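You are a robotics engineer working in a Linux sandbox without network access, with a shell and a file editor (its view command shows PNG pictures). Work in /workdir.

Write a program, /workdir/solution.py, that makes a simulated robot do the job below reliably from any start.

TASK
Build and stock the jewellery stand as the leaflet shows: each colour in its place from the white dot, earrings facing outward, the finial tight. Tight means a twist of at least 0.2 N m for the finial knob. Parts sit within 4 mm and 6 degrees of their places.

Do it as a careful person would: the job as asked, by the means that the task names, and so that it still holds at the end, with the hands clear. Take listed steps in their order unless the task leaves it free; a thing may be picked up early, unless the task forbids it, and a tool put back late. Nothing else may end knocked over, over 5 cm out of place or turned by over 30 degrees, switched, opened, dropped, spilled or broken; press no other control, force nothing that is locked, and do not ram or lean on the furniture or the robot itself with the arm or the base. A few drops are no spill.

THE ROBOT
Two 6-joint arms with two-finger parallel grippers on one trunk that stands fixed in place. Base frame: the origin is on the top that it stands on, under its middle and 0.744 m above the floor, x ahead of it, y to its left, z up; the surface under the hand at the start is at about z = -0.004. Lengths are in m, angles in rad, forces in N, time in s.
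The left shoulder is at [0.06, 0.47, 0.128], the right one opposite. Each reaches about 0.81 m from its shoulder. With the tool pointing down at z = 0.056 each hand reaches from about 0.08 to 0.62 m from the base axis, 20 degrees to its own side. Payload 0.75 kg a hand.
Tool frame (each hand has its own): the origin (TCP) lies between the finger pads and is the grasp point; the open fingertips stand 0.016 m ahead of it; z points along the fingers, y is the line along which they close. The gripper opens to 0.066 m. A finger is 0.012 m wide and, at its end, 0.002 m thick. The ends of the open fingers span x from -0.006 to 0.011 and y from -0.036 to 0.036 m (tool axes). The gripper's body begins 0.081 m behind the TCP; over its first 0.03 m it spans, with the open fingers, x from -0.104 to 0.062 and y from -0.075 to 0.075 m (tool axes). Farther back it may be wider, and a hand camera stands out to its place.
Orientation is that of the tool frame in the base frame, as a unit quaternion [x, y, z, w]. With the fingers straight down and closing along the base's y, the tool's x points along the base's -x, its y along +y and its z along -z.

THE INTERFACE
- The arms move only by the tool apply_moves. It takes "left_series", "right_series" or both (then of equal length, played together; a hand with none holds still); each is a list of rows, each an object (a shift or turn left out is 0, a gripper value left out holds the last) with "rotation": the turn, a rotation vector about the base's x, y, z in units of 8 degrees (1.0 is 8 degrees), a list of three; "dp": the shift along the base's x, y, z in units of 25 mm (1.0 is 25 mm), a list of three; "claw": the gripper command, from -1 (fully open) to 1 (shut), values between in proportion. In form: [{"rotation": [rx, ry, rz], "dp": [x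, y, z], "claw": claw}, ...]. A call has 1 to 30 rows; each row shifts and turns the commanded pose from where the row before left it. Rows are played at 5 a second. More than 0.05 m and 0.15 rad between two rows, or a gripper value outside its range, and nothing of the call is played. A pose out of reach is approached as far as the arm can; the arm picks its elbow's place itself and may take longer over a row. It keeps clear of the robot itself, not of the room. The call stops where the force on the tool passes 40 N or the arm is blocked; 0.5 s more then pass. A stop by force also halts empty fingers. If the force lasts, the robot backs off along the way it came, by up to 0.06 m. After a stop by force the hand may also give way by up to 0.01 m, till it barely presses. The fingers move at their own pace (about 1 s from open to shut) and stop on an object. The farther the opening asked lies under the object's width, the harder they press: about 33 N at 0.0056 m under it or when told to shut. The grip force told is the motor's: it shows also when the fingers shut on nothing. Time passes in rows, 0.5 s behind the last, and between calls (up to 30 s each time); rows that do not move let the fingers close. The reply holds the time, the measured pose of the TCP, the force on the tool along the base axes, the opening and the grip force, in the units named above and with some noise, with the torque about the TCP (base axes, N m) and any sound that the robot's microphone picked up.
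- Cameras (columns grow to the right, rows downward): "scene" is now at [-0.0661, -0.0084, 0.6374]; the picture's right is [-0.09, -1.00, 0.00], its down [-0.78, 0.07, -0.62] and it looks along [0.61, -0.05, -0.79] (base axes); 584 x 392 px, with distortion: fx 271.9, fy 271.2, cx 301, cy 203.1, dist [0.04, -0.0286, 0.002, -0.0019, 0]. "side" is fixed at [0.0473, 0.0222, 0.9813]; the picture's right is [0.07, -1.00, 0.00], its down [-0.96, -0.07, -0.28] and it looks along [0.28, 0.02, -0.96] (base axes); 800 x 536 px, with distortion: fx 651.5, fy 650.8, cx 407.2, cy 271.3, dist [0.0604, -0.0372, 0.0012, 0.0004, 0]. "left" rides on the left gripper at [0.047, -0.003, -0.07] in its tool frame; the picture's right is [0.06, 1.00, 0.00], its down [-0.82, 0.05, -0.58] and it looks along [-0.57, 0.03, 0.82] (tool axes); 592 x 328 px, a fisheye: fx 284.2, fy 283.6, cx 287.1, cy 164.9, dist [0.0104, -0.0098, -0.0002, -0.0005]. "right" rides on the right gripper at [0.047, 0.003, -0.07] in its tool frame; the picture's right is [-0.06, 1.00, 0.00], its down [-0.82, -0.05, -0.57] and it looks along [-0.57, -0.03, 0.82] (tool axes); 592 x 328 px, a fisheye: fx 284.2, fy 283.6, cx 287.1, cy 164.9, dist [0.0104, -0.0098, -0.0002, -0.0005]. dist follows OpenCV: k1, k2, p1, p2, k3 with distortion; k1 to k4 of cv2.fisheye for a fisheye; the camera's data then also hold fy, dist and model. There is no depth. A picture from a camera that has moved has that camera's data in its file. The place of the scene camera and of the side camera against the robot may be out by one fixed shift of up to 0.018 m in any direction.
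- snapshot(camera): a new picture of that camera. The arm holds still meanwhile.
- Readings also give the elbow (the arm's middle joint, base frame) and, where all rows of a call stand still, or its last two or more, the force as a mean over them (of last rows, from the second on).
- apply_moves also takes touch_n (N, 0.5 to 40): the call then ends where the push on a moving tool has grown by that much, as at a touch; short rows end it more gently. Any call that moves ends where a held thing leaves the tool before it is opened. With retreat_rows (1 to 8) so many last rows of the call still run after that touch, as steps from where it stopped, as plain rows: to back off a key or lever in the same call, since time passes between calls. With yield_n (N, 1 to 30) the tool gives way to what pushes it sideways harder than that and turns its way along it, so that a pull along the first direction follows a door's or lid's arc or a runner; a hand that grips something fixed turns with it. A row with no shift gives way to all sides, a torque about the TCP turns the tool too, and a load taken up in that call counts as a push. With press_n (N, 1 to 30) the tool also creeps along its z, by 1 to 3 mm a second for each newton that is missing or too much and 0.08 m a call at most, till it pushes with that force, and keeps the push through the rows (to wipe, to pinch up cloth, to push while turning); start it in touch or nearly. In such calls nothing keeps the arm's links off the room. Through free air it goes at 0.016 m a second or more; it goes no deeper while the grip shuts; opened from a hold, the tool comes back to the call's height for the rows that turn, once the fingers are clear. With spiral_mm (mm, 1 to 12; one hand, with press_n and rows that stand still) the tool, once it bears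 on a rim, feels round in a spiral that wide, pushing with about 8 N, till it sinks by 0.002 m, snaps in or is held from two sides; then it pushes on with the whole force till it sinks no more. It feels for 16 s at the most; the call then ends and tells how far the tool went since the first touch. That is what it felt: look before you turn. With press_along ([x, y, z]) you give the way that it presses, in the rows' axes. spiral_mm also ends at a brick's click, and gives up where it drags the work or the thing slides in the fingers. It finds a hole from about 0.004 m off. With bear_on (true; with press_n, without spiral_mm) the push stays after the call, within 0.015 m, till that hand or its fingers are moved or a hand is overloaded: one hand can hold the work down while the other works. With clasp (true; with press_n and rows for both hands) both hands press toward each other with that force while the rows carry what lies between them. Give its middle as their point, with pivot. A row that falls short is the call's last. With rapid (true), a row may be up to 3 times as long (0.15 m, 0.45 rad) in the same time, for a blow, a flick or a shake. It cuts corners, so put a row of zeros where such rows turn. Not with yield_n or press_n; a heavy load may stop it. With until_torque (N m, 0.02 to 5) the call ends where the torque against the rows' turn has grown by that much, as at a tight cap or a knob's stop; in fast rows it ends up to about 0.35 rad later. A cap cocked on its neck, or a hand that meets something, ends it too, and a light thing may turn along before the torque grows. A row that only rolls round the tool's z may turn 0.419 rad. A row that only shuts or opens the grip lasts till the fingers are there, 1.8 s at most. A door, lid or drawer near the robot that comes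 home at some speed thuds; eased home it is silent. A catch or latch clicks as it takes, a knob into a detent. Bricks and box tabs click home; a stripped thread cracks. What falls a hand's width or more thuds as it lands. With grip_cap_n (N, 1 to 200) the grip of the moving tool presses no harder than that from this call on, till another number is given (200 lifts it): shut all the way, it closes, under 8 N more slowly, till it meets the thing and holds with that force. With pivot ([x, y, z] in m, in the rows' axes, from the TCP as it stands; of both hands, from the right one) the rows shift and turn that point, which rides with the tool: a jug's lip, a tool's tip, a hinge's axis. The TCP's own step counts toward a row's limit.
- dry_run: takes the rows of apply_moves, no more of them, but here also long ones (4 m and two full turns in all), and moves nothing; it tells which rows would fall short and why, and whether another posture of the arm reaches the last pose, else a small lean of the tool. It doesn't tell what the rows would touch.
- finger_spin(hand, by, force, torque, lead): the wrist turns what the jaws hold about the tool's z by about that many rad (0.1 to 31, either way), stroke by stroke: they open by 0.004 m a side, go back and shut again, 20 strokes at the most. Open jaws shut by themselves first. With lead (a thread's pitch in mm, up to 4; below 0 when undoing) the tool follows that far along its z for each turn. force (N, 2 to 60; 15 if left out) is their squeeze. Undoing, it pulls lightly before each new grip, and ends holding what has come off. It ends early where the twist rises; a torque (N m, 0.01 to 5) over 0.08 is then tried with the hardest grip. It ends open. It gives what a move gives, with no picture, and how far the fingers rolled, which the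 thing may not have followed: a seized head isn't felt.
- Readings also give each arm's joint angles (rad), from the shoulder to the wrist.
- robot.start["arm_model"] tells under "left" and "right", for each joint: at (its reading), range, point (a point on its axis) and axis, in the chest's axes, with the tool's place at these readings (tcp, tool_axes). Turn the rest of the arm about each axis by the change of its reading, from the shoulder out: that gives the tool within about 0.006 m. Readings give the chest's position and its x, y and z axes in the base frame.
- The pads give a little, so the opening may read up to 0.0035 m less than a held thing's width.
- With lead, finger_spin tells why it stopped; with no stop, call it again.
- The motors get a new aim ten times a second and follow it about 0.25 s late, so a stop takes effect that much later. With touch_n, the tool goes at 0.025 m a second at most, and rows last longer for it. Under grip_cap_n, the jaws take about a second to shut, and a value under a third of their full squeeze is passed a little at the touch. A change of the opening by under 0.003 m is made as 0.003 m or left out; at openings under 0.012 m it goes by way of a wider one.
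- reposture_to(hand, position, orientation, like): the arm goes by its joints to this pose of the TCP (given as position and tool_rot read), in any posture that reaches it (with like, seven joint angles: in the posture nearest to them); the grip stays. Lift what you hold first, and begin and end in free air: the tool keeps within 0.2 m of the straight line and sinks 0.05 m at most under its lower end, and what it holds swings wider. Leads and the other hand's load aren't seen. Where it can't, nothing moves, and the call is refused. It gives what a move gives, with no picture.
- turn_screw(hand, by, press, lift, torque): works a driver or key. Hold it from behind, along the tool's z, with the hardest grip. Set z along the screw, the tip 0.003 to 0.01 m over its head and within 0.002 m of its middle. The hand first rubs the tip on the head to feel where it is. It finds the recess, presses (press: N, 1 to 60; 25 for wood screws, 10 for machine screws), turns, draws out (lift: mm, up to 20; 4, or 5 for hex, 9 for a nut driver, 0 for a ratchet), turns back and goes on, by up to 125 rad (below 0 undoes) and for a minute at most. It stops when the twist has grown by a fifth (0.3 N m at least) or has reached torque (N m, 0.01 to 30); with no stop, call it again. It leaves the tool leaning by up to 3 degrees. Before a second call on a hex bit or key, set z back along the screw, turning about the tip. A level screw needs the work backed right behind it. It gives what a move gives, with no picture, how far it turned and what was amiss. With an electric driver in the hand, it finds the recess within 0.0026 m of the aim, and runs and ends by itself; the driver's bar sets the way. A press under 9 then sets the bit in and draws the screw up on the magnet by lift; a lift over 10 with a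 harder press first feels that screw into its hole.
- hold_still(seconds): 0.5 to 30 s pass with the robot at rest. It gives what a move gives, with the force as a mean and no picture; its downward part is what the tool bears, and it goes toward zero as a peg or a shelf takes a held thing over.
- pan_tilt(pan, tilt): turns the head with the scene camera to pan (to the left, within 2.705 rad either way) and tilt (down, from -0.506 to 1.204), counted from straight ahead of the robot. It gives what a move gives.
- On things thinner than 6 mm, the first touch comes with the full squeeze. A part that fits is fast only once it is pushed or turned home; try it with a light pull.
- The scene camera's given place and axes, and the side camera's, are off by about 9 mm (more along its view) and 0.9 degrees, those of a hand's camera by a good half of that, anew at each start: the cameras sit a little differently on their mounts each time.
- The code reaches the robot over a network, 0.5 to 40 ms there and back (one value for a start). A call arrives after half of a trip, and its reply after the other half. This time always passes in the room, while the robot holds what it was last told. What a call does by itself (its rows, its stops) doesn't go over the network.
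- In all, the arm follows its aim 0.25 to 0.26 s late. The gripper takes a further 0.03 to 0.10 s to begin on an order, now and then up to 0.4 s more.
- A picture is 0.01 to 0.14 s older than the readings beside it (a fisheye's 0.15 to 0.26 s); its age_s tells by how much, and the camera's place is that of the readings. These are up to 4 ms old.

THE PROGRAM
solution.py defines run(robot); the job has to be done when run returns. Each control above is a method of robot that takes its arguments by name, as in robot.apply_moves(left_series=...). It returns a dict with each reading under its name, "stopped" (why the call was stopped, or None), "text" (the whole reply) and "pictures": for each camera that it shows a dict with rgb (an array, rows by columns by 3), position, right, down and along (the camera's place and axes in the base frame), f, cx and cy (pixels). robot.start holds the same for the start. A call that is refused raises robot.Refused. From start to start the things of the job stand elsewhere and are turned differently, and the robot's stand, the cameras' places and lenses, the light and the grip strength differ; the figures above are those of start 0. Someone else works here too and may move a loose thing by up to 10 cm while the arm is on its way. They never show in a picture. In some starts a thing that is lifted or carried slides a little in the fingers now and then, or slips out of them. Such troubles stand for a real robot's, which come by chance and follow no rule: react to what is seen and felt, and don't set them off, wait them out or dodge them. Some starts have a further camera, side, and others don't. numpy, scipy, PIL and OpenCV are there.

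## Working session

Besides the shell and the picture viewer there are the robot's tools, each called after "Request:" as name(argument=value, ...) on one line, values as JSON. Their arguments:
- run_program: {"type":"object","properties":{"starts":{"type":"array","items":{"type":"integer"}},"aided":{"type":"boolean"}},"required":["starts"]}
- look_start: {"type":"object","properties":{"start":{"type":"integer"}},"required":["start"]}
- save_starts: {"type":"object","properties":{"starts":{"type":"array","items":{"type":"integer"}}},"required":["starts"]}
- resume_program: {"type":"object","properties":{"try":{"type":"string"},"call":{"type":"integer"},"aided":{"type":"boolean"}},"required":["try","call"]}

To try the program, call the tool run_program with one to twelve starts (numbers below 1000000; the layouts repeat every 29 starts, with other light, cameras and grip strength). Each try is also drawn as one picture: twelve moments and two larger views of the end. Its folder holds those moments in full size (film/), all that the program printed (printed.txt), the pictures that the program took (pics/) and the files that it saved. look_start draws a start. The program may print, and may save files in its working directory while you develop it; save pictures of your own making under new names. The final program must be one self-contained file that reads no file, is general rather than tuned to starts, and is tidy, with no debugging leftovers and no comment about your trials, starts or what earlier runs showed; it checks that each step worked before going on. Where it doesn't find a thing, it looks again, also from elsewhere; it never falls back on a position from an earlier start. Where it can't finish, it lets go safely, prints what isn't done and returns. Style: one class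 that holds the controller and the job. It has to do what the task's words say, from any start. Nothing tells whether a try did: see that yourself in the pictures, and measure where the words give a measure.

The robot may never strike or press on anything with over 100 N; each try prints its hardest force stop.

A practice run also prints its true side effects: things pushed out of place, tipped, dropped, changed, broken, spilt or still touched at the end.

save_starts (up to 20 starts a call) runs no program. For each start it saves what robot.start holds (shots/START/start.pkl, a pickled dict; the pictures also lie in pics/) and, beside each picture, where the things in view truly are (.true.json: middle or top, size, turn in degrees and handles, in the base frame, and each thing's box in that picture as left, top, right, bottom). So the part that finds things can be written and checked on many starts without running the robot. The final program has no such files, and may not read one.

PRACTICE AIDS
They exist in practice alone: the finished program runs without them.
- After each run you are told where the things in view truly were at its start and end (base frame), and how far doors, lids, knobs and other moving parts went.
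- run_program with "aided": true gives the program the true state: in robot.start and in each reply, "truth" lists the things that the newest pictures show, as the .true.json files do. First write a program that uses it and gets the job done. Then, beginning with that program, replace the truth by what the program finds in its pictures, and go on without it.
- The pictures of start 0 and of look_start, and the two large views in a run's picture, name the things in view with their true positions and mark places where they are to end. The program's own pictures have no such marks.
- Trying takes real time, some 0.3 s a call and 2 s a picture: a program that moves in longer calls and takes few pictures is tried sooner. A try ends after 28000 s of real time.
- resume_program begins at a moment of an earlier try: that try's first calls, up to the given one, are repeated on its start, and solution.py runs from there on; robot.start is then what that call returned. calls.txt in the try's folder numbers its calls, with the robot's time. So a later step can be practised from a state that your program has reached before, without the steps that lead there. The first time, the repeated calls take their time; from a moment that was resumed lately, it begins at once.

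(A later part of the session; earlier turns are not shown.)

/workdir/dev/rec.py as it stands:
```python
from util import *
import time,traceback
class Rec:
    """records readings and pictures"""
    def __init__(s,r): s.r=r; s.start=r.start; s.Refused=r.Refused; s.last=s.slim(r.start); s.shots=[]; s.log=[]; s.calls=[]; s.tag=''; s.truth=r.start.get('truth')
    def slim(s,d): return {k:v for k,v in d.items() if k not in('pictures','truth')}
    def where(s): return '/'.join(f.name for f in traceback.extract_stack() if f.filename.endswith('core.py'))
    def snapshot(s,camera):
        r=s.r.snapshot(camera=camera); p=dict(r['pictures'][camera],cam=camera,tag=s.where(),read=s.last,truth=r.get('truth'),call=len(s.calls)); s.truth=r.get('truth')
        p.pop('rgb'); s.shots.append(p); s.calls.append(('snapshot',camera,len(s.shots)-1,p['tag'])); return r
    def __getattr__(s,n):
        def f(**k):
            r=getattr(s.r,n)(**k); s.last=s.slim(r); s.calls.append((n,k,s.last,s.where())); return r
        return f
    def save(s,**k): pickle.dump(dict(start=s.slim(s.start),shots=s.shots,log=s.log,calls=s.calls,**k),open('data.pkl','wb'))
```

```bash
cd /workdir/dev; cat src/6_find.py
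```

```text
    # Finding the parts.

    def every(self, kind):
        return [thing for thing in self.things if thing.kind == kind]

    def the(self, kind):
        return max(self.every(kind), key=lambda thing: thing.evidence)

    def loose(self, kinds):
        return [thing for thing in self.things if thing.kind in kinds and thing.parent is self.table]

    def assembly(self, thing):
        """The things that move together with this one."""
        return [t for t in self.things if self.root(t) is self.root(thing)]

    def middle(self, thing):
        return carry(self.pose(thing), [UP * thing.form.height / 2 * self.scale])[0]

    def colours(self, view, M, points):
        """The tints at those points of a shape at M that the fingers leave free."""
        pixels = project(view, carry(M, points))
        return tint(sample(view.colour, pixels))[sample(view.free, pixels) == 255]

    def candidates(self, view, kind):
        """The places at which a view seems to show a kind of thing on the table."""
        table = self.as_seen(view, self.table)
        eye = inverse(table)[:3, 3]
        for form, rest, period in RESTS[kind]:
            for pose, spread in islice(sweep(view, form, table, rest, period, NEAR if kind in SMALL else 2), 12):
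                found = fit(view, form, table @ pose, spread, (), self.rng)
                if kind in ("base", "tier"):
                    pose = pose @ motion(found.twist)
                    pose = pose @ spin(view, form, table @ pose)
                    found = fit(view, form, table @ pose, spread / 9, (), self.rng)
                pose = pose @ motion(found.twist)
                M, ray = table @ pose, eye - pose[:3, 3]
                if found.share < 0.38 or found.length < 0.75 * trace(view, M, visible(form, M))[2].sum() \
                        or kind in SMALL and unit(ray)[2] > 0.96:
                    continue
                found.mask = body = silhouette(view, [carry(M, corners(solid)) for solid in form.solids])
                found.foot = silhouette(view, [carry(M, corners(solid)) for solid in form.solids if solid[3] < 0.025])
                found.kind, found.form, found.colour = kind, form, None
                if kind == "ring":
                    rim = np.median(self.colours(view, M, RING_RIM), 0)
                    found.colour = min(RING_COLOURS, key=lambda name: norm(rim - tint(RING_COLOURS[name])))
                    body = body & ~silhouette(view, [carry(M, RING_HOLE)])
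                oversize = (rest - pose)[2, 3] / ray[2]
                found.pose = frame(ray * oversize) @ pose
                looks = plainness(view, body) - abs(oversize) if kind == "leaflet" else 0.5 + 0.5 * standing_out(view, body)
                quality = found.share * looks
                letdowns = sum(k == kind and norm(place - found.pose[:3, 3]) < 0.04 for k, place in self.decoys)
                found.evidence = (quality - 0.2) * np.sqrt(found.mask.sum()) * 0.7 ** letdowns
                found.faint = quality < 0.34 and kind in SMALL
                if quality > 0.23 and norm(found.pose[:3, 3]) < (0.9 if kind == "leaflet" else 0.8):
                    yield found

    def recurs(self, view, found):
        """A faint find draws more looks, and counts once three views have shown it at the same place."""
        place = found.pose[:3, 3]
        self.hints.append(Record(kind=found.kind, place=place, time=view.time))
        count = len({hint.time for hint in self.hints if hint.kind == found.kind and norm(hint.place - place) < 0.006})
        self.suspicion[norm(self.cells - place).argmin()] = 0.04 * (count < 3)
        return count > 2

    def discover(self, view, kinds):
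        """Searches a view for loose things of some kinds, and takes note of them. Gives those that it shows."""
        others = [t for t in self.things if t.kind not in kinds or t.parent is not self.table]
        taken = silhouette(view, [carry(self.as_seen(view, t), corners(s)) for t in others for s in t.form.solids])
        shown = []
        for found in sorted((f for kind in kinds for f in self.candidates(view, kind)), key=lambda f: -f.evidence):
            if taken[found.foot > 0].mean() < 0.4 and sum(t.kind == found.kind for t in shown) < kinds[found.kind] \
                    and (not found.faint or self.recurs(view, found)):
                taken |= found.mask
                shown.append(self.note(view, found))
        view.taken = taken
        return shown

    def note(self, view, found):
        """Enters a find, unless the thing there is better known already."""
        pose = self.pose(self.table) @ self.sized(found.pose)
        middle = carry(pose, [UP * found.form.height / 2])[0]
        if found.kind in SMALL:
            same = [thing for thing in self.loose(SMALL) if norm((self.middle(thing) - middle)[:2]) < 0.022]
        else:
            same = self.loose([found.kind])
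        thing = same[0] if same else self.new_thing(found.kind, self.table, pose, [0] * 6)
        if found.evidence > thing.evidence:
            twins = pose @ turn(2, np.arange(found.form.folds) * 2 * np.pi / found.form.folds)
            thing.kind, thing.form, thing.colour, thing.evidence = found.kind, found.form, found.colour, found.evidence
            aside = 3 if view.fisheye else 15
            if lean(pose) < 0.1:
                yaw = heading(twins[(twins[:, :, 0] @ self.pose(thing)[:, 0]).argmax(), :, 0])
                self.attach(thing, self.table, frame(pose[:3, 3]) @ turn(2, yaw), [aside, aside, 0.1, 0.1, 0.1, 3])
            else:
                self.attach(thing, self.table, pose, [aside, aside, 0.5, 1, 1, 4])
        if thing.kind != "leaflet":
            self.measure(view, thing)
        return thing

    def gaze(self, pan, tilt):
        self.park()
        self.take(self.robot.pan_tilt(pan=pan, tilt=tilt))
        return self.snap()

    def overview(self, kinds):
        """Finds large things with the head's camera, and the spots where small ones may be."""
        for pan, tilt in ((0, 0.92), (0.4, 0.8), (-0.4, 0.8), (0.6, 1.15), (-0.6, 1.15)):
            view = self.gaze(pan, tilt)
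            for thing in self.loose(kinds):
                thing.evidence = 0
            shown = [thing.kind for thing in self.discover(view, {kind: 1 for kind in kinds})]
            if pan == 0:
                hues = tint(view.colour) * [1, 1, 2]
                spots = norm(cv2.GaussianBlur(hues, (0, 0), 2) - cv2.GaussianBlur(hues, (0, 0), 6))
                spots[grown(view.taken, 5)] = 0.015
                self.suspicion = sample(spots, project(view, carry(self.as_seen(view, self.table), self.cells + UP * 0.01)))
                self.suspicion = np.clip(self.suspicion, 0.005, 0.05) / (1 + (norm(self.cells - [0.3, 0, 0]) / 0.4) ** 4)
            kinds = [kind for kind in kinds if kind not in shown]
            if not kinds:
                return
        if set(kinds) - {"block", "leaflet"}:
            raise Unfinished("not found: " + ", ".join(kinds))

    def survey(self, point, whim):
        """Looks for small things round a point from close by. Gives those that are seen."""
        cells = carry(self.pose(self.table), (self.cells + UP * 0.01) * self.scale)
        self.suspicion[norm((cells - point)[:, :2]) < 0.03] *= 0.2
        view = self.look_at(point, 0.19, whim)
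        rays = self.eye(view)[:3, 3] - cells
        inside = sample(cv2.erode(view.free, np.ones((35, 35))), project(view, carry(inverse(self.eye(view)), cells)))
        self.suspicion[(inside > 0) & (norm(rays) < NEAR - 0.04) & (unit(rays)[:, 2] < 0.94)] *= 0.2
        return self.discover(view, SMALL)

    def strange(self, view):
        """Takes faint edges, and those of known things, out of a view."""
        for thing in self.loose(("base", "rack", "block")):
            self.measure(view, thing, 0.5)
        known, view.table = np.zeros_like(view.free), self.as_seen(view, self.table)
        for thing in self.things:
            M = self.as_seen(view, thing)
            edges = visible(thing.form, M)
            dashes = project(view, carry(M, edges[:, None, :3] + edges[:, None, 3:6] * [[-3 * MM], [3 * MM]]))
            cv2.polylines(known, dashes.round().astype(np.int32), False, 1, 4)
            if thing.kind not in ("base", "rack", "block", "tier"):
                known |= silhouette(view, [carry(M, corners(solid)) for solid in thing.form.solids])
        view.grain *= (norm(view.grain) * (known == 0) / 1.4)[..., None]
        return view

    def rummage(self, part, point):
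        """Looks round a point from three sides for a part that may lie anyhow, then round the likeliest find."""
        form, near = SHAPES[part.kind], norm((self.cells - point / self.scale)[:, :2])
        self.suspicion[near < 0.07] *= 0.2
        places = (self.cells[near < 0.17, None] + np.outer(np.arange(0.01, 0.17, 0.01), UP)).reshape(-1, 3)
        places = places[np.minimum(self.clearance(places, self.things), places[:, 2]) < 0.035]
        for distance, start in ((0.28, 60), (0.17 + form.height / 2, 0)):
            sides = turn(2, (start + np.arange(3) * 120) * DEG)[:, :3, 0]
            views = [self.strange(self.look_at(point, distance, 1, side)) for side in sides]
            pose = tumble(views, form, places, self.rng)
            places = carry(pose, [form.edges[:, :3].mean(0)])
            point = carry(self.pose(self.table), places * self.scale)[0]
        self.note_fallen(part, pose, views)

    def note_fallen(self, part, pose, views):
        """Enters a part that lies anyhow, with its axes as nearly upright as its shape allows, if two views show it."""
        form = SHAPES[part.kind]
        if part.kind in ("card", "ring", "sign") and pose[2, 2] < 0:
            pose = pose @ flips(form)[2]
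        if part.kind == "tier":
            pose = pose @ spin(views[0], form, views[0].table @ pose)
        elif form.folds > 2 and lean(pose) > 0.3:
            pose = pose @ turn(2, heading(pose[2]))
        thing = self.new_thing(part.kind, self.table, self.pose(self.table) @ self.sized(pose), [0.7] * 3 + [1.5] * 3)
        thing.colour, thing.evidence, thing.fallen = part.colour, np.inf, True
        if [self.measure(view, thing, 0.48) for view in views].count(True) < 2:
            self.things.pop()

    def clearance(self, points, things):
        """How far points, given in the table's axes at nominal size, are from the nearest of some things."""
        points = carry(self.pose(self.table), points * self.scale)
        return np.min([distance(t.form.solids, carry(inverse(self.pose(t)), points) / self.scale) for t in things], 0)

    def search(self, parts):
        """Looks where a thing was lost, and at the likeliest spots, until there is one for each of these parts."""
        names = [part.name for part in parts]
        for attempt in range(30 if parts[0].kind in SMALL else 6):
            missing = [part for part in parts if len(self.spares(part)) < names.count(part.name)]
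            if not missing:
                return
            kind, spot = missing[0].kind, self.cells[self.suspicion.argmax()] * self.scale + UP * 0.01
            with suppress(Unfinished):
                if self.lost is None or kind in SMALL and attempt % 3:
                    self.survey(spot, whim=0.5 + 0.1 * attempt)
                elif attempt == (6 if kind in SMALL else 1):
                    self.overview([kind] if kind in LARGE else [])
                    self.suspect(self.lost)
                else:
                    self.rummage(missing[0], spot if attempt else self.lost)

    def calibrate(self, arm):
        """Learns an arm's errors by looking at the base in very different postures."""
        base, weights, views = self.the("base"), np.array([2, 1.5, 1.5, 1, 1, 0.6]), []
        for roll in (0.8, -0.8, 1.6, -1.6):
            self.snap(arm)
            if arm.mount is not None:
                break
            self.travel(arm, (PARKED + [0.4, 0.3, 0, 0, -0.3, roll]) * arm.signs, WIDEST)
        else:
            raise Unfinished("the " + arm.name + " camera does not show the fingers")
        q = self.viewpoints(arm, self.middle(base), [0.24, 0.3, 0.36])
        q = q[abs(q[:, 5]) < 2.3]
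        stops = [q[norm((q - np.median(q, 0)) * weights).argmin()]]
        while len(stops) < 8:
            stops.append(q[norm((q[:, None] - stops) * weights).min(1).argmax()])
        while stops:
            self.travel(arm, stops.pop(0), WIDEST)
            view = self.snap(arm)
            if self.measure(view, base, 0.55):
                views.append(view)
            stops.sort(key=lambda stop: norm((stop - arm.q) * weights))
        if len(views) < 5:
            raise Unfinished("the base is not where it was seen")
        self.find_dot(views)

    def find_dot(self, views):
        """Turns the base's axes so that the white dot lies where the leaflet has it."""
        base, turns = self.the("base"), turn(2, np.arange(6) * 60 * DEG)
        tints = [np.vstack([self.colours(view, self.as_seen(view, base) @ M, DOT) for view in views]) for M in turns]
        base.offset = base.offset @ turns[np.argmin([np.median(t @ [1, 1, -1]) if len(t) else 9 for t in tints])]

    def relocate(self, thing):
        """Searches the head's picture, round where a thing was, for it together with all that it carries."""
        view = self.gaze(float(self.pose(thing)[1, 3]), 0.92)
        spread = np.diag(np.array([12, 12, 2, 1, 1, 10]) * np.repeat([MM, DEG], 3)) ** 2
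        for steps in (np.arange(-3, 4) * 0.03, [0]):
            M = self.as_seen(view, thing)
            edges = [placed(inverse(M) @ A, visible(t.form, A, self.screens(view, t)))
                     for t in self.assembly(thing) for A in [self.as_seen(view, t)]]
            whole = Record(solids=np.zeros((0, 5)), edges=np.vstack(edges), flanks=np.zeros((0, 8)), crease=1)
            starts = [frame((x, y, 0)) @ turn(2, yaw) for x in steps for y in steps for yaw in (-0.15, 0.15)]
            start, found = max(((start, fit(view, whole, M @ start, spread, (), self.rng)) for start in starts),
                               key=lambda result: result[1].share)
            move = motion(twist(start @ motion(found.twist)) * [1, 1, 0, 0, 0, 1])
            self.attach(thing, self.table, self.pose(thing) @ self.sized(move), [4, 4, 0.1, 0.1, 0.1, 3])

    def confirm(self, thing):
        """Looks at a large thing from close by, and finds it again if it has been moved."""
        for attempt in range(6):
            view = self.look_at(self.middle(thing), 0.26, whim=attempt)
            if self.measure(view, thing, 0.55 - 0.02 * attempt, (8, 8, 0, 0, 0, 12)):
                return
            if len(self.assembly(thing)) > 1:
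                self.relocate(thing)
                continue
            thing.evidence = 0
            self.decoys.append((thing.kind, self.pose(thing)[:3, 3] / self.scale))
            if attempt % 2 or not self.discover(view, {thing.kind: 1}):
                self.overview([thing.kind])
        raise Unfinished("the " + thing.kind + " cannot be made out")

    def spares(self, part):
        """The things that can serve as this part, the surest first."""
        things = [t for t in self.every(part.kind) if t.colour == part.colour and not t.fitted]
        return sorted(things, key=lambda thing: -thing.evidence)

    def is_there(self, thing):
        """Looks at a thing from close by, and tells whether it is still where it was."""
        standing = not thing.seat and not thing.fallen
        if standing and thing.kind in LARGE:
            with suppress(Unfinished):
                self.confirm(thing)
                return True
            return False
        self.doubt(thing, PLAY[thing.kind])
        for whim in (0, 2, 4):
            if standing:
                if any(seen is thing for seen in self.survey(self.middle(thing), whim)):
                    return True
            elif self.measure(self.look_at(self.middle(thing), 0.19, whim), thing):
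                return True
            elif thing.seat and not whim:
                self.confirm(self.root(thing))
        return False

    def suspect(self, point):
        self.suspicion += 0.05 / (1 + (norm((self.cells - point / self.scale)[:, :2]) / 0.1) ** 3)

    def forget(self, thing):
        self.lost = self.middle(thing) * [1, 1, 0] + UP * 0.02
        self.suspect(self.lost)
        self.things = [t for t in self.things if t is not thing]

    def read_rack(self):
        """Finds the cards in the rack, their colours, and the side that their earrings hang on."""
        rack, flip, cards = self.the("rack"), turn(2, np.pi), []
        self.confirm(rack)
        for slot in RACK_SLOTS:
            cards.append(self.new_thing("card", rack, self.pose(rack) @ self.sized(slot), [0.7, 0.7, 0.3, 2, 2, 1]))
            cards[-1].seat = Record(parent=rack, place=slot, depth=0.015)
        heads, votes = [[] for _ in cards], np.zeros(len(cards))
        front = self.pose(rack)[:3, 1] * -np.sign(self.pose(rack)[0, 1])
        for attempt in range(10):
            view = self.look_at(self.middle(cards[abs(votes).argmin()]) / 2 + self.middle(rack) / 2, 0.24, attempt, front)
            self.measure(view, rack)
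            for k, card in enumerate(cards):
                if self.measure(view, card):
                    M = self.as_seen(view, card)
                    vote, head = earrings(view, M) - earrings(view, M @ flip), self.colours(view, M, CARD_HEAD)
                    if vote and len(head):
                        heads[k].append(np.median(head, 0))
                        votes[k] += vote
            if abs(votes).min() > 0.7:
                break
        else:
            raise Unfinished("the cards cannot be made out")
        misfit = norm(np.array([np.median(head, 0) for head in heads])[:, None] - tint(list(CARD_COLOURS.values())))
        for card, vote, index in zip(cards, votes, linear_sum_assignment(misfit ** 2)[1]):
            card.colour, card.offset = list(CARD_COLOURS)[index], card.offset if vote > 0 else card.offset @ flip
        rack.form = shape(5, 2, boxes=[RACK_BOX])

    def prepare(self):
        self.clear()
        for arm in self.arms:
            self.follow(arm, self.spaced(arm, [arm.q, arm.q - [0, 0.25, 0, 0, 0, 0], PARKED * arm.signs]), WIDEST)
        self.overview(list(LARGE))
        for arm in self.arms:
            self.calibrate(arm)
        self.overview([kind for kind in LARGE if kind != "base"])
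        self.search([part for part in PARTS if part.kind in SMALL])
        for thing in self.loose(("post", "tier", "sign")):
            self.is_there(thing)
        self.read_rack()
```

```bash
cd /workdir/dev; sed -n 1,210p src/7_hands.py
```

```text
    # Choosing how to hold a part.

    def seat(self, part):
        return Record(parent=self.the(part.parent), place=part.place, depth=part.depth)

    def place(self, seat):
        return self.pose(seat.parent) @ self.sized(seat.place)

    def gap(self, grasp):
        """The opening with which the fingers go round a part."""
        return grasp.width * self.scale + CLEAR * (0.6 if grasp.edgewise else 1)

    def rise(self, thing, seat):
        """How far the hand must go up to have the part, or else the open fingers, clear."""
        return max(seat.depth if seat else 0, thing.form.height - GRASPS[thing.kind][0].height) + 0.02

    def holds(self, thing, grasp):
        """The tool poses of a grasp in the part's axes, for each of the part's twin poses."""
        return (self.sized(grasp.pads) @ frame(-PAD)).reshape(thing.form.folds, -1, 4, 4)

    def effort(self, arm, thing, grasp, tools, rise):
        """How awkward it is to come down to each of these tool poses; infinite where it cannot be done."""
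        q = np.array([self.joints(arm, raised(tools, up)) for up in (0, rise / 2, rise)])
        spare, cost, slant = slack(q).min(0), np.full(tools.shape[:-2], np.inf), abs(tools[..., 2, 1])
        able = (spare > 0.01) & (abs(q[2] - q[0]).max(-1) < 0.9) & (slant < 0.75) & (tools[..., 2, 2] < 0.2)
        held, arm.held = arm.held, None
        room = self.room(arm, q[:, able], self.gap(grasp), [thing], floor=-0.007).min(0)
        tilt, arm.held = np.arccos(-tools[able][:, 2, 2].clip(-1, 1)), held
        cramp = np.interp(room / MM, [-1, 4, 6, 12, 40], [20, 3, 2, 1, 0.3], left=np.inf)
        cost[able] = 0.08 / spare[able] + cramp + 2 * tilt ** 2 + 12 * slant[able] + 8 * grasp.edgewise
        return cost

    def efforts(self, thing, pose, seat):
        """The efforts for a part at a pose: by arm, by twin pose, and by hold through all its grasps."""
        costs = []
        for grasp in GRASPS[thing.kind]:
            holds = self.holds(thing, grasp)
            blind = 1.5 * (holds[..., 2, 0] * BLIND_TILT.get(thing.kind, 0) > 0.05)
            costs.append([self.effort(arm, thing, grasp, pose @ holds, self.rise(thing, seat)) + blind for arm in self.arms])
        return np.concatenate(costs, 2)

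    def spots(self, thing, rest):
        """Seats on free spots of the table, for a part that is to rest there in a given way."""
        spots = self.rng.permutation(self.cells[norm((self.cells - [0.32, 0, 0]) * [1, 0.55, 1]) < 0.22])[::5]
        free = self.clearance(spots, [t for t in self.things if t is not thing]) - extent(thing.form, rest)
        return [Record(parent=self.table, place=frame(spots[k]) @ turn(2, 2.4 * n) @ rest, depth=0)
                for n, k in enumerate(np.argsort(-np.minimum(free, 0.04), kind="stable")[:24]) if free[k] > 0.005]

    def halts(self, thing):
        """Free seats, and spots on the table, where a part can be set down and taken anew."""
        seats = [self.seat(part) for part in PARTS if part.kind == thing.kind in ("card", "cone")]
        if thing.kind == "card":
            seats += [Record(parent=self.the("rack"), place=slot, depth=0.015) for slot in RACK_SLOTS]
            seats += [Record(parent=s.parent, place=s.place @ turn(2, np.pi), depth=s.depth) for s in seats]
        taken = np.array([self.pose(t)[:3, 3] for t in self.things if t is not thing])
        seats = [seat for seat in seats if norm(taken - self.place(seat)[:3, 3]).min() > 0.01]
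        for _, rest, _ in RESTS[thing.kind]:
            if thing.kind != "card" and (lean(rest) < 0.1 or lean(self.pose(thing)) > 0.3):
                seats += self.spots(thing, rest)
        return seats

    def leg(self, start, end):
        """The effort of a move for each way to take the part, given the efforts at its two ends."""
        return start + end.min(1, keepdims=True)

    def plan(self, thing, seat):
        """The arm, grasp and hold with which to take a part, and where to: its seat, or a halt on the way there.

        After setbacks it chooses more freely."""
        here, there = self.efforts(thing, self.pose(thing), thing.seat), self.efforts(thing, self.place(seat), seat)
        ways = [(grasp, holds) for grasp in GRASPS[thing.kind] for holds in self.holds(thing, grasp).swapaxes(0, 1)]
        there[..., [grasp.edgewise for grasp, _ in ways]] = 0
        here += max(self.setbacks - 1, 0) * self.rng.random(here.shape)
        options = [(self.leg(here, there), seat)]
        for halt in self.halts(thing) if options[0][0].min() > 6 else ():
            between = self.efforts(thing, self.place(halt), halt)
            shaky = thing.kind in ("cone", "post") and not halt.depth and lean(halt.place) < 1
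            options.append((self.leg(here, between) + self.leg(between, there).min() + 5 * shaky, halt))
        costs, target = min(options, key=lambda option: option[0].min())
        if costs.min() == np.inf:
            raise Unfinished("neither hand can bring it there")
        side, twin, index = np.unravel_index(costs.argmin(), costs.shape)
        grasp, holds = ways[index]
        return self.arms[side], grasp, holds[twin], target

    def pair(self):
        """The next part and the thing for it. Like things are shared out by effort, and the hardest goes first."""
        parts = [part for part in self.to_do if part.name == self.to_do[0].name]
        self.search(parts)
        things = self.spares(parts[0])[:len(parts)]
        if not things:
            raise Unfinished("it cannot be found")
        if len(parts) == 1:
            return parts[0], things[0]
        here = [self.efforts(thing, self.pose(thing), thing.seat) for thing in things]
        there = [self.efforts(things[0], self.place(seat), seat) for seat in map(self.seat, parts)]
        costs = np.array([[min(self.leg(a, b).min(), 20 + min(b.min(), 9)) for b in there] for a in here])
        row, column = max(zip(*linear_sum_assignment(costs)), key=lambda cell: costs[cell])
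        return parts[column], things[row]

    # Taking a part.

    def fingers(self, arm, gap):
        self.play(arm, [arm.command], gap)

    def grips(self, arm, grasp):
        return grasp.width / 3 < arm.opening < grasp.width * self.scale + 0.003 and arm.squeeze > 0.6

    def pinch(self, arm, width):
        """Sets the fingertips lightly down beside a flat card, and shuts them bit by bit until they just hold it."""
        for _ in range(3):
            if arm.force[2] < 5:
                self.slide(arm, self.pose(arm) @ frame(UP * 0.002), 0.003, free=False)
        for lift in (0, 0.3, 0.5):
            if arm.force[2] > 2.5:
                self.slide(arm, frame(UP * lift * MM) @ self.pose(arm), free=False)
        for spare in np.arange(0.8, -2, -0.2):
            if arm.squeeze < 1.7:
                self.fingers(arm, width + 0.005)
                self.fingers(arm, width + spare * MM)

    def settle(self, arm, goal, height=1.3 * MM):
        """Brings the tool to a pose as exactly as the arm allows, and to within height of its level."""
        for attempt in range(10):
            if not self.slide(arm, goal, 0.005):
                raise Unfinished("the " + arm.name + " hand was stopped")
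            miss = (self.pose(arm) - goal)[:3, 3] / (1 + 0.1 * attempt)
            if norm(miss[:2]) < 0.7 * MM and abs(miss[2]) < height:
                return

    @contextmanager
    def above(self, arm, top, gap=None):
        """Brings the tool to a pose over the work, and afterwards straight up to that level again."""
        self.travel(arm, self.joints(arm, top), gap)
        try:
            yield
        finally:
            self.slide(arm, frame(UP * (top - self.pose(arm))[2, 3]) @ self.pose(arm), 0.005, free=False)

    def approach(self, arm, thing, hold, heights):
        """Lowers the open fingers round a thing, looking at it on the way."""
        for height in heights:
            self.doubt(thing, [0.3, 0.3, 0.1, 0, 0, 0])
            if self.measure(self.snap(arm), thing, 0.27, NUDGE) is False:
                raise Unfinished("it is not where it was seen")
            self.settle(arm, raised(self.pose(thing) @ hold, height), 1.3 * MM + height / 4)

    def pick(self, arm, thing, grasp, hold):
        rise = self.rise(thing, thing.seat)
        with self.above(arm, raised(self.pose(thing) @ hold, rise), self.gap(grasp)):
            self.approach(arm, thing, hold, (rise / 2, 0))
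            self.measure(self.snap(arm), thing)
            if grasp.edgewise:
                self.pinch(arm, grasp.width * self.scale)
            else:
                self.fingers(arm, 0)
            if not self.grips(arm, grasp):
                self.fingers(arm, max(arm.opening + CLEAR, self.gap(grasp)))
                raise Unfinished("the fingers missed it")
            pad, wanted = self.pose(arm) @ frame(PAD), hold @ frame(PAD)
            astray = twist(inverse(pad) @ self.pose(thing) @ wanted) * [1, 0, 1, 0, 1, grasp.round]
            self.attach(thing, arm, pad @ motion(astray) @ inverse(wanted), [0.5, 0.3, 0.5, 0.6, 1, 0.6], pad)
            arm.held, giver = thing, self.other(arm)
            thing.grasp, thing.over, thing.seat = grasp, thing.seat, None
            if giver.held is thing:
                giver.held = None
                self.fingers(giver, WIDEST)
                self.slide(giver, self.pose(giver) @ frame(-UP * 0.04))
                giver.waits = giver.q
        self.check_hold(arm)

    def check_hold(self, arm):
        """A part that slips from the fingers right over a seat is first looked for in that seat."""
        thing = arm.held
        if thing and not self.grips(arm, thing.grasp):
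            if thing.over and norm((self.pose(thing) - self.place(thing.over))[:2, 3]) < 0.008:
                self.leave(arm, thing.over)
            else:
                self.forget(thing)
                arm.held = None
            raise Unfinished("it slipped from the fingers")

    def leave(self, arm, seat):
        """Notes that the part in a hand has passed into a seat."""
        thing, arm.held = arm.held, None
        self.attach(thing, seat.parent, self.place(seat), PLAY[thing.kind])
        self.doubt(thing, [1.5 * (not seat.depth)] * 2 + [0] * 4)
        thing.seat = seat if seat.depth else None

    def meeting(self, giver, seat):
        """Joint readings with which to hold out a card, and the hold by which the other hand can then take it on."""
        card, taker, grasp, costs = giver.held, self.other(giver), GRASPS["card"][0], []
        holds, giver.waits = self.holds(card, grasp)[0], PARKED * giver.signs
        onward = np.min([self.effort(taker, card, grasp, self.place(s) @ holds, self.rise(card, s)) + 3 * (s is not seat)
                         for s in [seat] + self.halts(card)], 0)
        q = self.joints(giver, frame(MEETING) @ approaches((40, 55, 70))[:, :, None] @ turn(2, np.arange(12) * 30 * DEG))
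        q = q[slack(q) > 0.15]
        for posture in q:
            giver.waits, tools = posture, self.links(giver, posture)[-1] @ self.grip(giver) @ holds
            costs.append(self.effort(taker, card, grasp, tools, 0.03) + 0.1 / slack(posture))
        giver.waits = giver.q
        costs = np.array(costs) + onward + 6 * holds[:, 2, 0] ** 2 + 1.5 * (holds[:, 2, 0] > 0.05)
        if costs.min() == np.inf:
            raise Unfinished("the hands cannot meet")
        return q[costs.min(1).argmin()], holds[costs.min(0).argmin()]

    def examine(self, giver):
        """Shows a card to the other hand's camera, to see how it sits in the fingers and where its earrings hang."""
        card, twins = giver.held, flips(giver.held.form)
        giver.waits, votes = OFFERING * giver.signs, np.zeros(len(twins))
```

```bash
cd /workdir/dev; sed -n 211,400p src/7_hands.py; cat src/8_work.py
```

```text
        self.travel(giver, giver.waits)
        self.check_hold(giver)
        for side in (0, -2, 2):
            if side:
                view = self.look_at(self.middle(card), 0.17, 1, side * self.pose(card)[:3, 1], 1.3, [self.other(giver)])
            else:
                view = self.snap(giver)
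            if self.measure(view, card, 0.5, (4, 0.2, 4, 1, 14, 1)):
                votes += [earrings(view, M) for M in self.as_seen(view, card) @ twins]
            self.doubt(card, [2, 2, 2, 1.5, 1.5, 1.5])
        if card.fallen:
            if not votes.any():
                raise Unfinished("its face cannot be made out")
            card.offset = card.offset @ twins[votes.argmax()]

    def hand_over(self, giver, seat):
        """Unless a card proves to be held by its faces at the top, the other hand takes it so.

        Gives the arm that then holds it."""
        card = giver.held
        try:
            self.examine(giver)
            if card.grasp.edgewise or norm(carry(self.grip(giver), CARD_HEAD).mean(0) - PAD) > 0.025:
                giver.waits, hold = self.meeting(giver, seat)
                self.travel(giver, giver.waits)
                self.pick(self.other(giver), card, GRASPS["card"][0], hold)
            card.fallen = False
        finally:
            self.park()
            giver.waits, self.active = PARKED * giver.signs, giver
        return card.parent

    # Fitting a part.

    def sight(self, view, seat):
        """Measures the large things that a seat belongs to. Tells whether those in view are in their place."""
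        guides = [t for t in self.assembly(seat.parent) if t.kind in LARGE]
        results = [self.measure(view, guide, 0.5, NUDGE) for guide in guides if guide.kind != "post"]
        for guide in guides:
            if guide.kind == "post":
                self.measure(view, guide, 0.5)
        return True in results or False not in results

    def height(self, thing, seat):
        return (self.pose(thing) - self.place(seat))[2, 3]

    def sink(self, arm, seat, level, leads):
        """Lowers the held part to a level over its seat. The command leads it by a few mm, so it never presses hard."""
        thing, start, stalls = arm.held, self.pose(arm), 0
        while stalls < len(leads):
            before = self.height(thing, seat)
            if before < level:
                return True
            lead = min(leads[stalls] * MM, before + 0.001)
            self.slide(arm, frame(UP * ((self.pose(arm) - start)[2, 3] - lead)) @ start, 0.003, free=False)
            bending = thing.kind == "card" and arm.force[2] > 5.5
            stalls = stalls + 1 + bending if bending or self.height(thing, seat) > before - 0.0008 else 0
        return False

    def has_caught(self, arm):
        """Tries with a light pull whether the finial's thread has caught: if so, the sign comes along."""
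        start = self.pose(arm)
        self.settle(arm, frame(UP * 0.006) @ start)
        lift = self.glimpse(self.snap(arm), self.the("sign"), (2, 2, 4, 1, 1, 2)).twist[2]
        self.slide(arm, start, 0.003, free=False)
        return lift > 0.0025

    def beside(self, arm, tool):
        """A pose next to this one, if there is room, from which the held part does not hide its seat."""
        width = abs(carry(self.grip(arm), arm.held.form.edges[:, :3])[:, 1]).max() + 0.01
        poses = tool @ frame(np.outer([0, -width, width], [0, 1, 0]))
        q = self.joints(arm, poses)
        room = np.minimum(self.room(arm, q, arm.opening, floor=0), 0.2 * slack(q))
        return poses[np.argmax([0.007, *room[1:]])]

    def feel(self, arm, seat, tool):
        """Brings the held part over its seat, finds the opening with light pecks, and lowers it all the way."""
        thing, depth = arm.held, seat.depth * self.scale
        light, brisk, firm = ((3, 3),) * 3 if thing.kind == "card" else ((4, 4.5), (9, 6), (4, 6, 8))
        for k, peck in enumerate(PECKS):
            if k % 5 == 0:
                if k:
                    self.slide(arm, tool(self.rise(thing, seat)))
                    self.slide(arm, self.beside(arm, tool(self.rise(thing, seat))))
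                self.check_hold(arm)
                view = self.snap(arm)
                self.doubt(thing, [0.2, 0.1, 0.2, 0.2, 0.7, 0.2])
                self.measure(view, thing, moved=SLIDE)
                if not self.sight(view, seat):
                    raise Unfinished("its place has moved")
                self.slide(arm, tool(self.rise(thing, seat)))
                self.slide(arm, tool(depth + 0.01))
                self.sight(self.snap(arm), seat)
            self.settle(arm, frame(peck) @ tool(depth + 0.004), 0.003)
            if self.sink(arm, seat, max(depth - 0.004, 0.0012), light):
                self.sink(arm, seat, 0.012, brisk)
                self.sink(arm, seat, 0.0012, firm)
            if self.height(thing, seat) < (0.0022 if thing.kind == "finial" else 0.003) or thing.kind == "finial" and self.has_caught(arm):
                return
            self.slide(arm, frame(UP * (depth + 0.006 - self.height(thing, seat))) @ self.pose(arm), 0.005, free=False)
        raise Unfinished("it does not go in")

    def insert(self, arm, seats):
        """Sets the held part into the first of these seats that the hand can reach, and lets go of it."""
        def tool(height):
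            return frame(UP * height) @ self.place(seat) @ twin @ inverse(self.grip(arm))

        thing = arm.held
        twins = turn(2, np.arange(thing.form.folds) * 2 * np.pi / thing.form.folds)
        for seat in seats:
            costs = self.effort(arm, thing, thing.grasp, self.place(seat) @ twins @ inverse(self.grip(arm)),
                                self.rise(thing, seat))
            if costs.min() < np.inf:
                break
        else:
            raise Unfinished("the hand cannot bring it there")
        twin, thing.over = twins[costs.argmin()], seat
        with self.above(arm, self.beside(arm, tool(self.rise(thing, seat)))):
            self.feel(arm, seat, tool)
            self.check_hold(arm)
            self.let_go(arm, thing)
            self.leave(arm, seat)
        if not self.measure(self.snap(arm), thing) and not self.is_there(thing):
            self.forget(thing)
            raise Unfinished("it did not stay in its place")

    def let_go(self, arm, thing):
        self.slide(arm, self.pose(arm), free=False)
        self.fingers(arm, self.gap(thing.grasp))

    # Tightening the finial.

    def swing(self, finial, tool, angles):
        """A tool pose turned clockwise about the finial's axis."""
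        axis = frame(self.middle(finial))
        return axis @ turn(2, -np.asarray(angles)) @ inverse(axis) @ tool

    def stroke(self, arm, finial, span, twists):
        """Turns the gripped finial step by step, noting the twists, and tells whether it has become tight.

        Once the twist rises the hand bears down a little, so that the stand does not turn along on the table."""
        start, angle, sunk, lead = self.pose(arm), 0, 0, 0.004
        while angle < span - 0.01 and sunk < 0.003:
            rising = np.mean(twists[-2:]) > TIGHT / 2
            angle = min(span, angle + (7.5 if rising else 15) * DEG)
            goal = frame(-UP * (sunk + (lead if rising else 0.002))) @ self.swing(finial, start, angle)
            if not self.slide(arm, goal, 0.015, free=False):
                raise Unfinished("the hand was stopped")
            twists.append(self.reading[arm.name + "_moment"][2])
            sunk = (start - self.pose(arm))[2, 3]
            if rising:
                lead = np.clip(lead + (7 - arm.force[2]) * 0.2 * MM, 0.002, 0.008)
                self.measure(self.snap(arm), self.the("sign"), 0.5, (1, 1, 0, 0, 0, 7))
            if sum(np.array(twists) > TIGHT + min(np.median(twists), 0.07)) > 3:
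                return True
        return False

    def tighten(self):
        """Screws the finial down stroke by stroke, with a deep grip that does not slip so soon."""
        finial, options = self.the("finial"), []
        holds, rise = frame(-UP * 0.006) @ self.holds(finial, finial.grasp), self.rise(finial, None) + 0.006
        for arm, costs in zip(self.arms, self.efforts(finial, self.pose(finial), None)):
            for steps in (3, 6, 10):
                worst = np.max([np.roll(costs, k, 0) for k in range(steps + 1)], 0) + 3 / steps
                options.append((worst.min(), arm, holds.reshape(-1, 4, 4)[worst.argmin()], steps * 15 * DEG))
        cost, arm, hold, span = min(options, key=lambda option: option[0])
        if cost == np.inf:
            raise Unfinished("neither hand can turn it")
        twists = [0]
        with self.above(arm, raised(self.pose(finial) @ hold, rise), self.gap(finial.grasp)):
            for _ in range(int(12 * 2 * np.pi / span)):
                self.doubt(finial, [0, 0, 0.5, 0, 0, 0])
                self.approach(arm, finial, hold, [0])
                self.fingers(arm, 0)
                try:
                    if self.grips(arm, finial.grasp) and self.stroke(arm, finial, span, twists):
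                        break
                finally:
                    self.let_go(arm, finial)
                self.follow(arm, self.joints(arm, self.swing(finial, self.pose(finial) @ hold, np.linspace(span, 0, 20))))
            else:
                raise Unfinished("it does not become tight")
        self.doubt(self.the("base"), NUDGE)
        self.sight(self.look_at(self.middle(self.the("tier")), 0.24), finial.seat)
        if not self.is_there(finial):
            raise Unfinished("it is no longer on the post")
    # The job.

    @property
    def to_do(self):
        return [part for part in PARTS if not any(thing.fitted is part for thing in self.things)]

    def bring(self, arm, seat, stuck=False):
        """Brings the held part to a seat or, if the hand cannot get there, to a halt."""
        if arm.held.kind == "card" and (arm.held.fallen or stuck):
            arm = self.hand_over(arm, seat)
        self.insert(arm, [seat] + self.halts(arm.held))

    def fit_next(self):
        """Takes the next part to its seat, by way of a halt if need be."""
        for arm in self.arms:
            if arm.held:
                self.confirm(self.the("base"))
                self.bring(arm, self.task.seat, stuck=True)
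        task = self.task
        if not task or not any(thing is task.thing for thing in self.spares(task.part)):
            part, thing = self.pair()
            task = self.task = Record(part=part, thing=thing, seat=self.seat(part))
        for _ in range(6):
            if not self.is_there(task.thing):
                self.forget(task.thing)
            if not any(thing is task.thing for thing in self.spares(task.part)):
                raise Unfinished("it cannot be found")
            if task.thing.seat is not task.seat:
                arm, grasp, hold, target = self.plan(task.thing, task.seat)
                self.pick(arm, task.thing, grasp, hold)
                self.bring(arm, target)
            if task.thing.seat is task.seat:
                task.thing.fitted, self.task = task.part, None
                return
        raise Unfinished("it cannot be brought there")

    def persist(self, step, tries):
        """Runs a step until it has worked."""
        self.setbacks = 0
        while self.setbacks < tries - 1:
            with suppress(Unfinished):
                return step()
            self.setbacks += 1
        return step()

    def inspect(self):
        """Looks whether the cards, cones and rings still sit in their places."""
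        for thing in self.things[::-1]:
            if thing.fitted and thing.kind in ("card", "cone", "ring"):
                with suppress(Unfinished):
                    if not self.is_there(thing):
                        self.forget(thing)

    def fit_all(self):
        for _ in range(2 * len(PARTS)):
            if not self.to_do:
                return
            self.persist(self.fit_next, 8)
            if self.setbacks:
                self.inspect()
        raise Unfinished("the parts do not stay in their places")

    def work(self):
        try:
            self.persist(self.prepare, 3)
            self.fit_all()
            self.persist(self.tighten, 3)
            self.tight = True
            self.inspect()
            self.fit_all()
        except (Unfinished, ValueError, self.robot.Refused) as trouble:
            names = [part.name for part in self.to_do] + ["the last look" if self.tight else "tightening the finial"]
            print("Stopped at: %s (%s). Not done: %s." % (names[0], trouble, ", ".join(names)))
        for arm in self.arms:
            with suppress(Unfinished):
                if arm.held:
                    rests = frame(), grounded(arm.held.form, self.pose(arm.held))
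                    self.insert(arm, [spot for rest in rests for spot in self.spots(arm.held, rest)])
        with suppress(Unfinished):
            self.park()


def run(robot):
    StandBuilder(robot).work()
```

```bash
cd /workdir/dev; cat lg.sh dbg.py; ls ../runs | tail -12; ./lg.sh 037 97 250 400 | cut -c1-220 | head -80
```

```text
#!/bin/bash
# lg.sh run start from to [full]
awk -v a=$3 -v b=$4 '$1>=a && $1<=b' /workdir/runs/$1_start$2/log.txt | if [ -n "$5" ]; then cat; else grep -v "settle\|  sink\|above\|  feel\|STATE\|let_go\|stroke"; fi | sed 's/  */ /g; s/\[0\. 0\. 0\. 0\. 0\. 0\.\]//' | cut -c1-125
from rec import *
TUMBLE,EAR=core.tumble,core.earrings
class D(StandBuilder):
    def P(s,*a): s.robot.log.append('%d t%.0f '%(len(s.robot.calls),s.reading['time'])+' '.join(str(x) for x in a))
    def match(s,v,t): f=super().match(v,t); s.fs.append(f); return f
    def measure(s,v,t,least=.45,moved=None):
        s.fs=[]; a=s.as_seen(v,t); ok=super().measure(v,t,least,moved); w=s.robot.where(); M=s.as_seen(v,t); f=s.fs[0]
        if 'discover' not in w and 'calibrate' not in w and 'read_rack' not in w and 'strange' not in w:
            s.P('  see',t.kind,'/'.join('%.2f'%g.share for g in s.fs),'len%.0f sur%.1f'%(f.length,f.surprise),('MOVED' if s.fs[-1].share>max(f.share,least)+.06 else '') if ok else 'BAD',(twist(inverse(a)@M)*np.repeat([1e3,1/DEG],3)).round(1),'#%d'%(len(s.robot.shots)-1))
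        if t.kind!='fingers': s.robot.shots[-1].setdefault('fits',[]).append((t.kind,M,visible(t.form,M,s.screens(v,t)).astype('f4'),ok))
        s.fs=[]; return ok
    def take(s,r):
        super().take(r); x=[l for l in r['text'].split('\n') if not l.startswith(('left','right','chest','time','head','stops so'))]
        if x: s.P('TEXT',x)
    def slide(s,arm,goal,*a,**k):
        r=super().slide(arm,goal,*a,**k); x=''; w=s.robot.where().split('/')[-1]
        if arm.held and getattr(s,'tg',None): x='rel %s tilt %.1f'%(((s.pose(arm.held)-s.place(s.tg))[:3,3]*1e3).round(1),lean(s.pose(arm.held))/DEG)
        if w=='stroke': x='M %.2f'%s.reading[arm.name+'_moment'][2]
        s.P('  '+w,'' if r else 'STOP',((s.pose(arm)-goal)[:3,3]*1e3).round(1),'F',arm.force.round(0),'o%.1f'%(arm.opening*1e3),x); return r
    def fingers(s,arm,gap,*a): super().fingers(arm,gap,*a); s.P('  fingers %.1f %.1f'%(arm.opening*1e3,s.reading[arm.name+'_gripper_force']))
    def pick(s,arm,t,g,h): s.tg=None; s.P('PICK',t.kind,t.colour,arm.name,'tilt %.0f'%(np.arctan2(h[2,0],-h[2,2])/DEG),"w%.0f h%.0f"%(g.width*1e3,g.height*1e3)); return super().pick(arm,t,g,h)
    def feel(s,arm,seat,*a): s.tg=seat; s.P('INSERT',seat.depth); return super().feel(arm,seat,*a)
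    def forget(s,t): s.P('FORGET',t.kind,t.colour,s.middle(t)); return super().forget(t)
    def note_fallen(s,p,pose,V): s.P('FALLEN',p.name,pose[:3,3],'tilt %.0f'%(lean(pose)/DEG)); return super().note_fallen(p,pose,V)
    def rummage(s,p,pt):
        def tum(*a): r=TUMBLE(*a); s.P('  tumble',r[:3,3],'tilt %.0f'%(lean(r)/DEG),'#%d'%(len(s.robot.shots)-1)); return r
        core.tumble=tum; s.P('RUMMAGE',p.name,pt); return super().rummage(p,pt)
    def hand_over(s,*a):
        def ear(v,M): r=EAR(v,M); r and s.P('  ear %.2f'%r); return r
        core.earrings=ear; s.P('HANDOVER'); return super().hand_over(*a)
    def keep(s,tag):
        r=s.robot; pickle.dump({k:v for k,v in s.__dict__.items() if k not in('robot','reading')},open('state_%d.pkl'%len(r.calls),'wb')); s.P('STATE',tag); open('log.txt','w').write('\n'.join(r.log))
    def persist(s,step,n):
        def f():
            name=s.to_do[0].name if s.to_do else 'tighten'; s.keep(name)
            try: return step()
            except Unfinished as e: s.P('TROUBLE',name,e); print('%s: %s;'%(name,e),end=' '); raise
        return super().persist(f,n)
def go(robot,what='work',cls=None,state=None):
    r=Rec(robot); cls=cls or D
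    if state: b=cls.__new__(cls); b.__dict__.update(pickle.load(open('/workdir/runs/'+state,'rb'))); relink(b); b.robot=r; b.reading=robot.start if 'time' in robot.start else robot.hold_still(seconds=.5)
    else: b=cls(r)
    try: getattr(b,what)()
    except Exception as e: b.P(traceback.format_exc()); print(repr(e),[f.name for f in traceback.extract_tb(e.__traceback__)][-4:])
    print('fitted',sum(bool(t.fitted) for t in b.things),'cpu %.0f'%time.process_time())
    open('log.txt','w').write('\n'.join(r.log)); b.robot=None; open('core_used.py','w').write(SRC)
    r.save(things=[(t.kind,t.colour,b.pose(t),t.evidence) for t in b.things],scale=b.scale)
SRC=open(core.__file__).read()

def relink(b):
    def same(p): return [x for x in PARTS if x.name==p.name and np.allclose(x.place,p.place)][0]
    for t in b.things:
        if t.fitted and t.fitted is not True: t.fitted=same(t.fitted)
    if b.task: b.task.part=same(b.task.part)
    if b.__dict__.get('want'): b.want=same(b.want)
035_start96
035_start97
037_start107
037_start110
037_start114
037_start115
037_start30
037_start32
037_start60
037_start61
037_start92
037_start97
253 t529 fingers 15.8 0.0
255 t532 see card 0.69 len274 sur2.1 [-0.2 -0.6 -0. 2. 2.2 0.2] #81
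257 t536 see card 0.92 len209 sur0.5 [-0.1 -0.3 -0.2 0.1 -0.2 -0.2] #82
257 t536 PICK card red left tilt -0 w3 h56
259 t540 see card 0.81/0.82 len265 sur0.7 [ 0.1 -0. 0.2 0.2 0.1 0.2] #83
261 t542 see card 0.77/0.77 len303 sur1.1 [ 0.2 -0.2 0.2 0.1 -0. 0. ] #84
264 t545 see card 0.69 len357 sur0.8 [-0. 0.1 -0. -0. 0.1 0. ] #85
265 t546 fingers 2.7 24.7
267 t553 INSERT 0.015
268 t553 see card 0.73/0.76 len214 sur0.9 [-0.2 0. 0.1 -0.1 0.4 -0.3] #86
268 t553 see base 0.76/0.78 len530 sur1.5 [ 0.6 0.6 0.2 0.1 -0.1 0. ] #86
271 t556 see base 0.78/0.83 len474 sur1.5 [ 0.1 0.2 0.1 0. -0. 0. ] #87
281 t571 fingers 15.8 0.1
283 t574 see card 0.78 len191 sur1.5 [-0.3 0.6 -0. -1.5 0.8 -0.1] #88
286 t582 see post 0.69/0.69 len509 sur0.7 [ 0.4 0. -0.5 -0. -0. -0.2] #89
286 t582 PICK post None right tilt 40 w12 h170
288 t588 see post 0.66/0.67 len386 sur1.2 [-0.9 -0.3 -0. 0.1 0. 0.4] #90
290 t590 see post 0.75/0.76 len478 sur0.9 [-0.2 0.2 -0.2 -0. -0. 0.4] #91
292 t592 see post 0.77 len578 sur1.0 [ 0. 0.1 -0.3 -0. -0. 0.3] #92
293 t593 fingers 10.5 24.9
296 t607 INSERT 0.018000000000000002
297 t607 see post 0.76/0.77 len284 sur0.8 [-1. 0. 0.1 0.1 0.2 0. ] #93
297 t607 see base 0.63/0.66 len143 sur1.3 [ 1. 1.4 0.3 -0. -0. -0.1] #93
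300 t610 see base 0.78/0.81 len271 sur1.2 [-0.4 0.2 0.8 0.1 0.1 0.1] #94
307 t620 fingers 24.6 0.0
309 t623 see post 0.77 len349 sur0.6 [ 0.1 -0.3 -0.1 0. 0.1 0. ] #95
312 t632 see tier 0.88/0.89 len629 sur1.3 [ 0.2 -1.1 -0.1 -0.1 0. 0. ] #96
312 t632 PICK tier None left tilt -0 w26 h50
314 t635 see tier 0.78/0.78 len757 sur1.5 [-0.2 0.4 0.4 -0.1 -0.1 -0. ] #97
316 t638 see tier 0.79/0.79 len819 sur1.3 [-0.1 0.3 0.2 -0. -0. 0. ] #98
319 t641 see tier 0.78 len911 sur1.2 [ 0.1 -0. 0.1 -0. -0. -0. ] #99
320 t642 fingers 23.9 24.8
323 t652 INSERT 0.0884
324 t652 see tier 0.72/0.72 len716 sur0.6 [-0.3 -0.2 -0.1 -0.2 0.3 0. ] #100
324 t652 see base 0.80/0.77 len53 sur0.2 [-0.1 0.1 -0. 0. 0. 0. ] #100
324 t652 see post 0.79 len35 sur1.5 [-0.2 0.5 -0.3 -0.1 -0.1 0.1] #100
327 t656 see base 0.00/0.00 len0 sur0.0 BAD  #101
327 t656 see post 0.00 len0 sur0.0 BAD  #101
341 t680 fingers 38.0 0.1
343 t686 see tier 0.67 len459 sur0.7 [ 0.1 -0.4 0.2 0.1 0.1 -0.2] #102
346 t698 TROUBLE cone neither hand can bring it there
348 t704 TROUBLE cone neither hand can bring it there
350 t710 TROUBLE cone neither hand can bring it there
352 t716 TROUBLE cone neither hand can bring it there
354 t722 TROUBLE cone neither hand can bring it there
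356 t729 TROUBLE cone neither hand can bring it there
358 t734 TROUBLE cone neither hand can bring it there
360 t741 TROUBLE cone neither hand can bring it there
```

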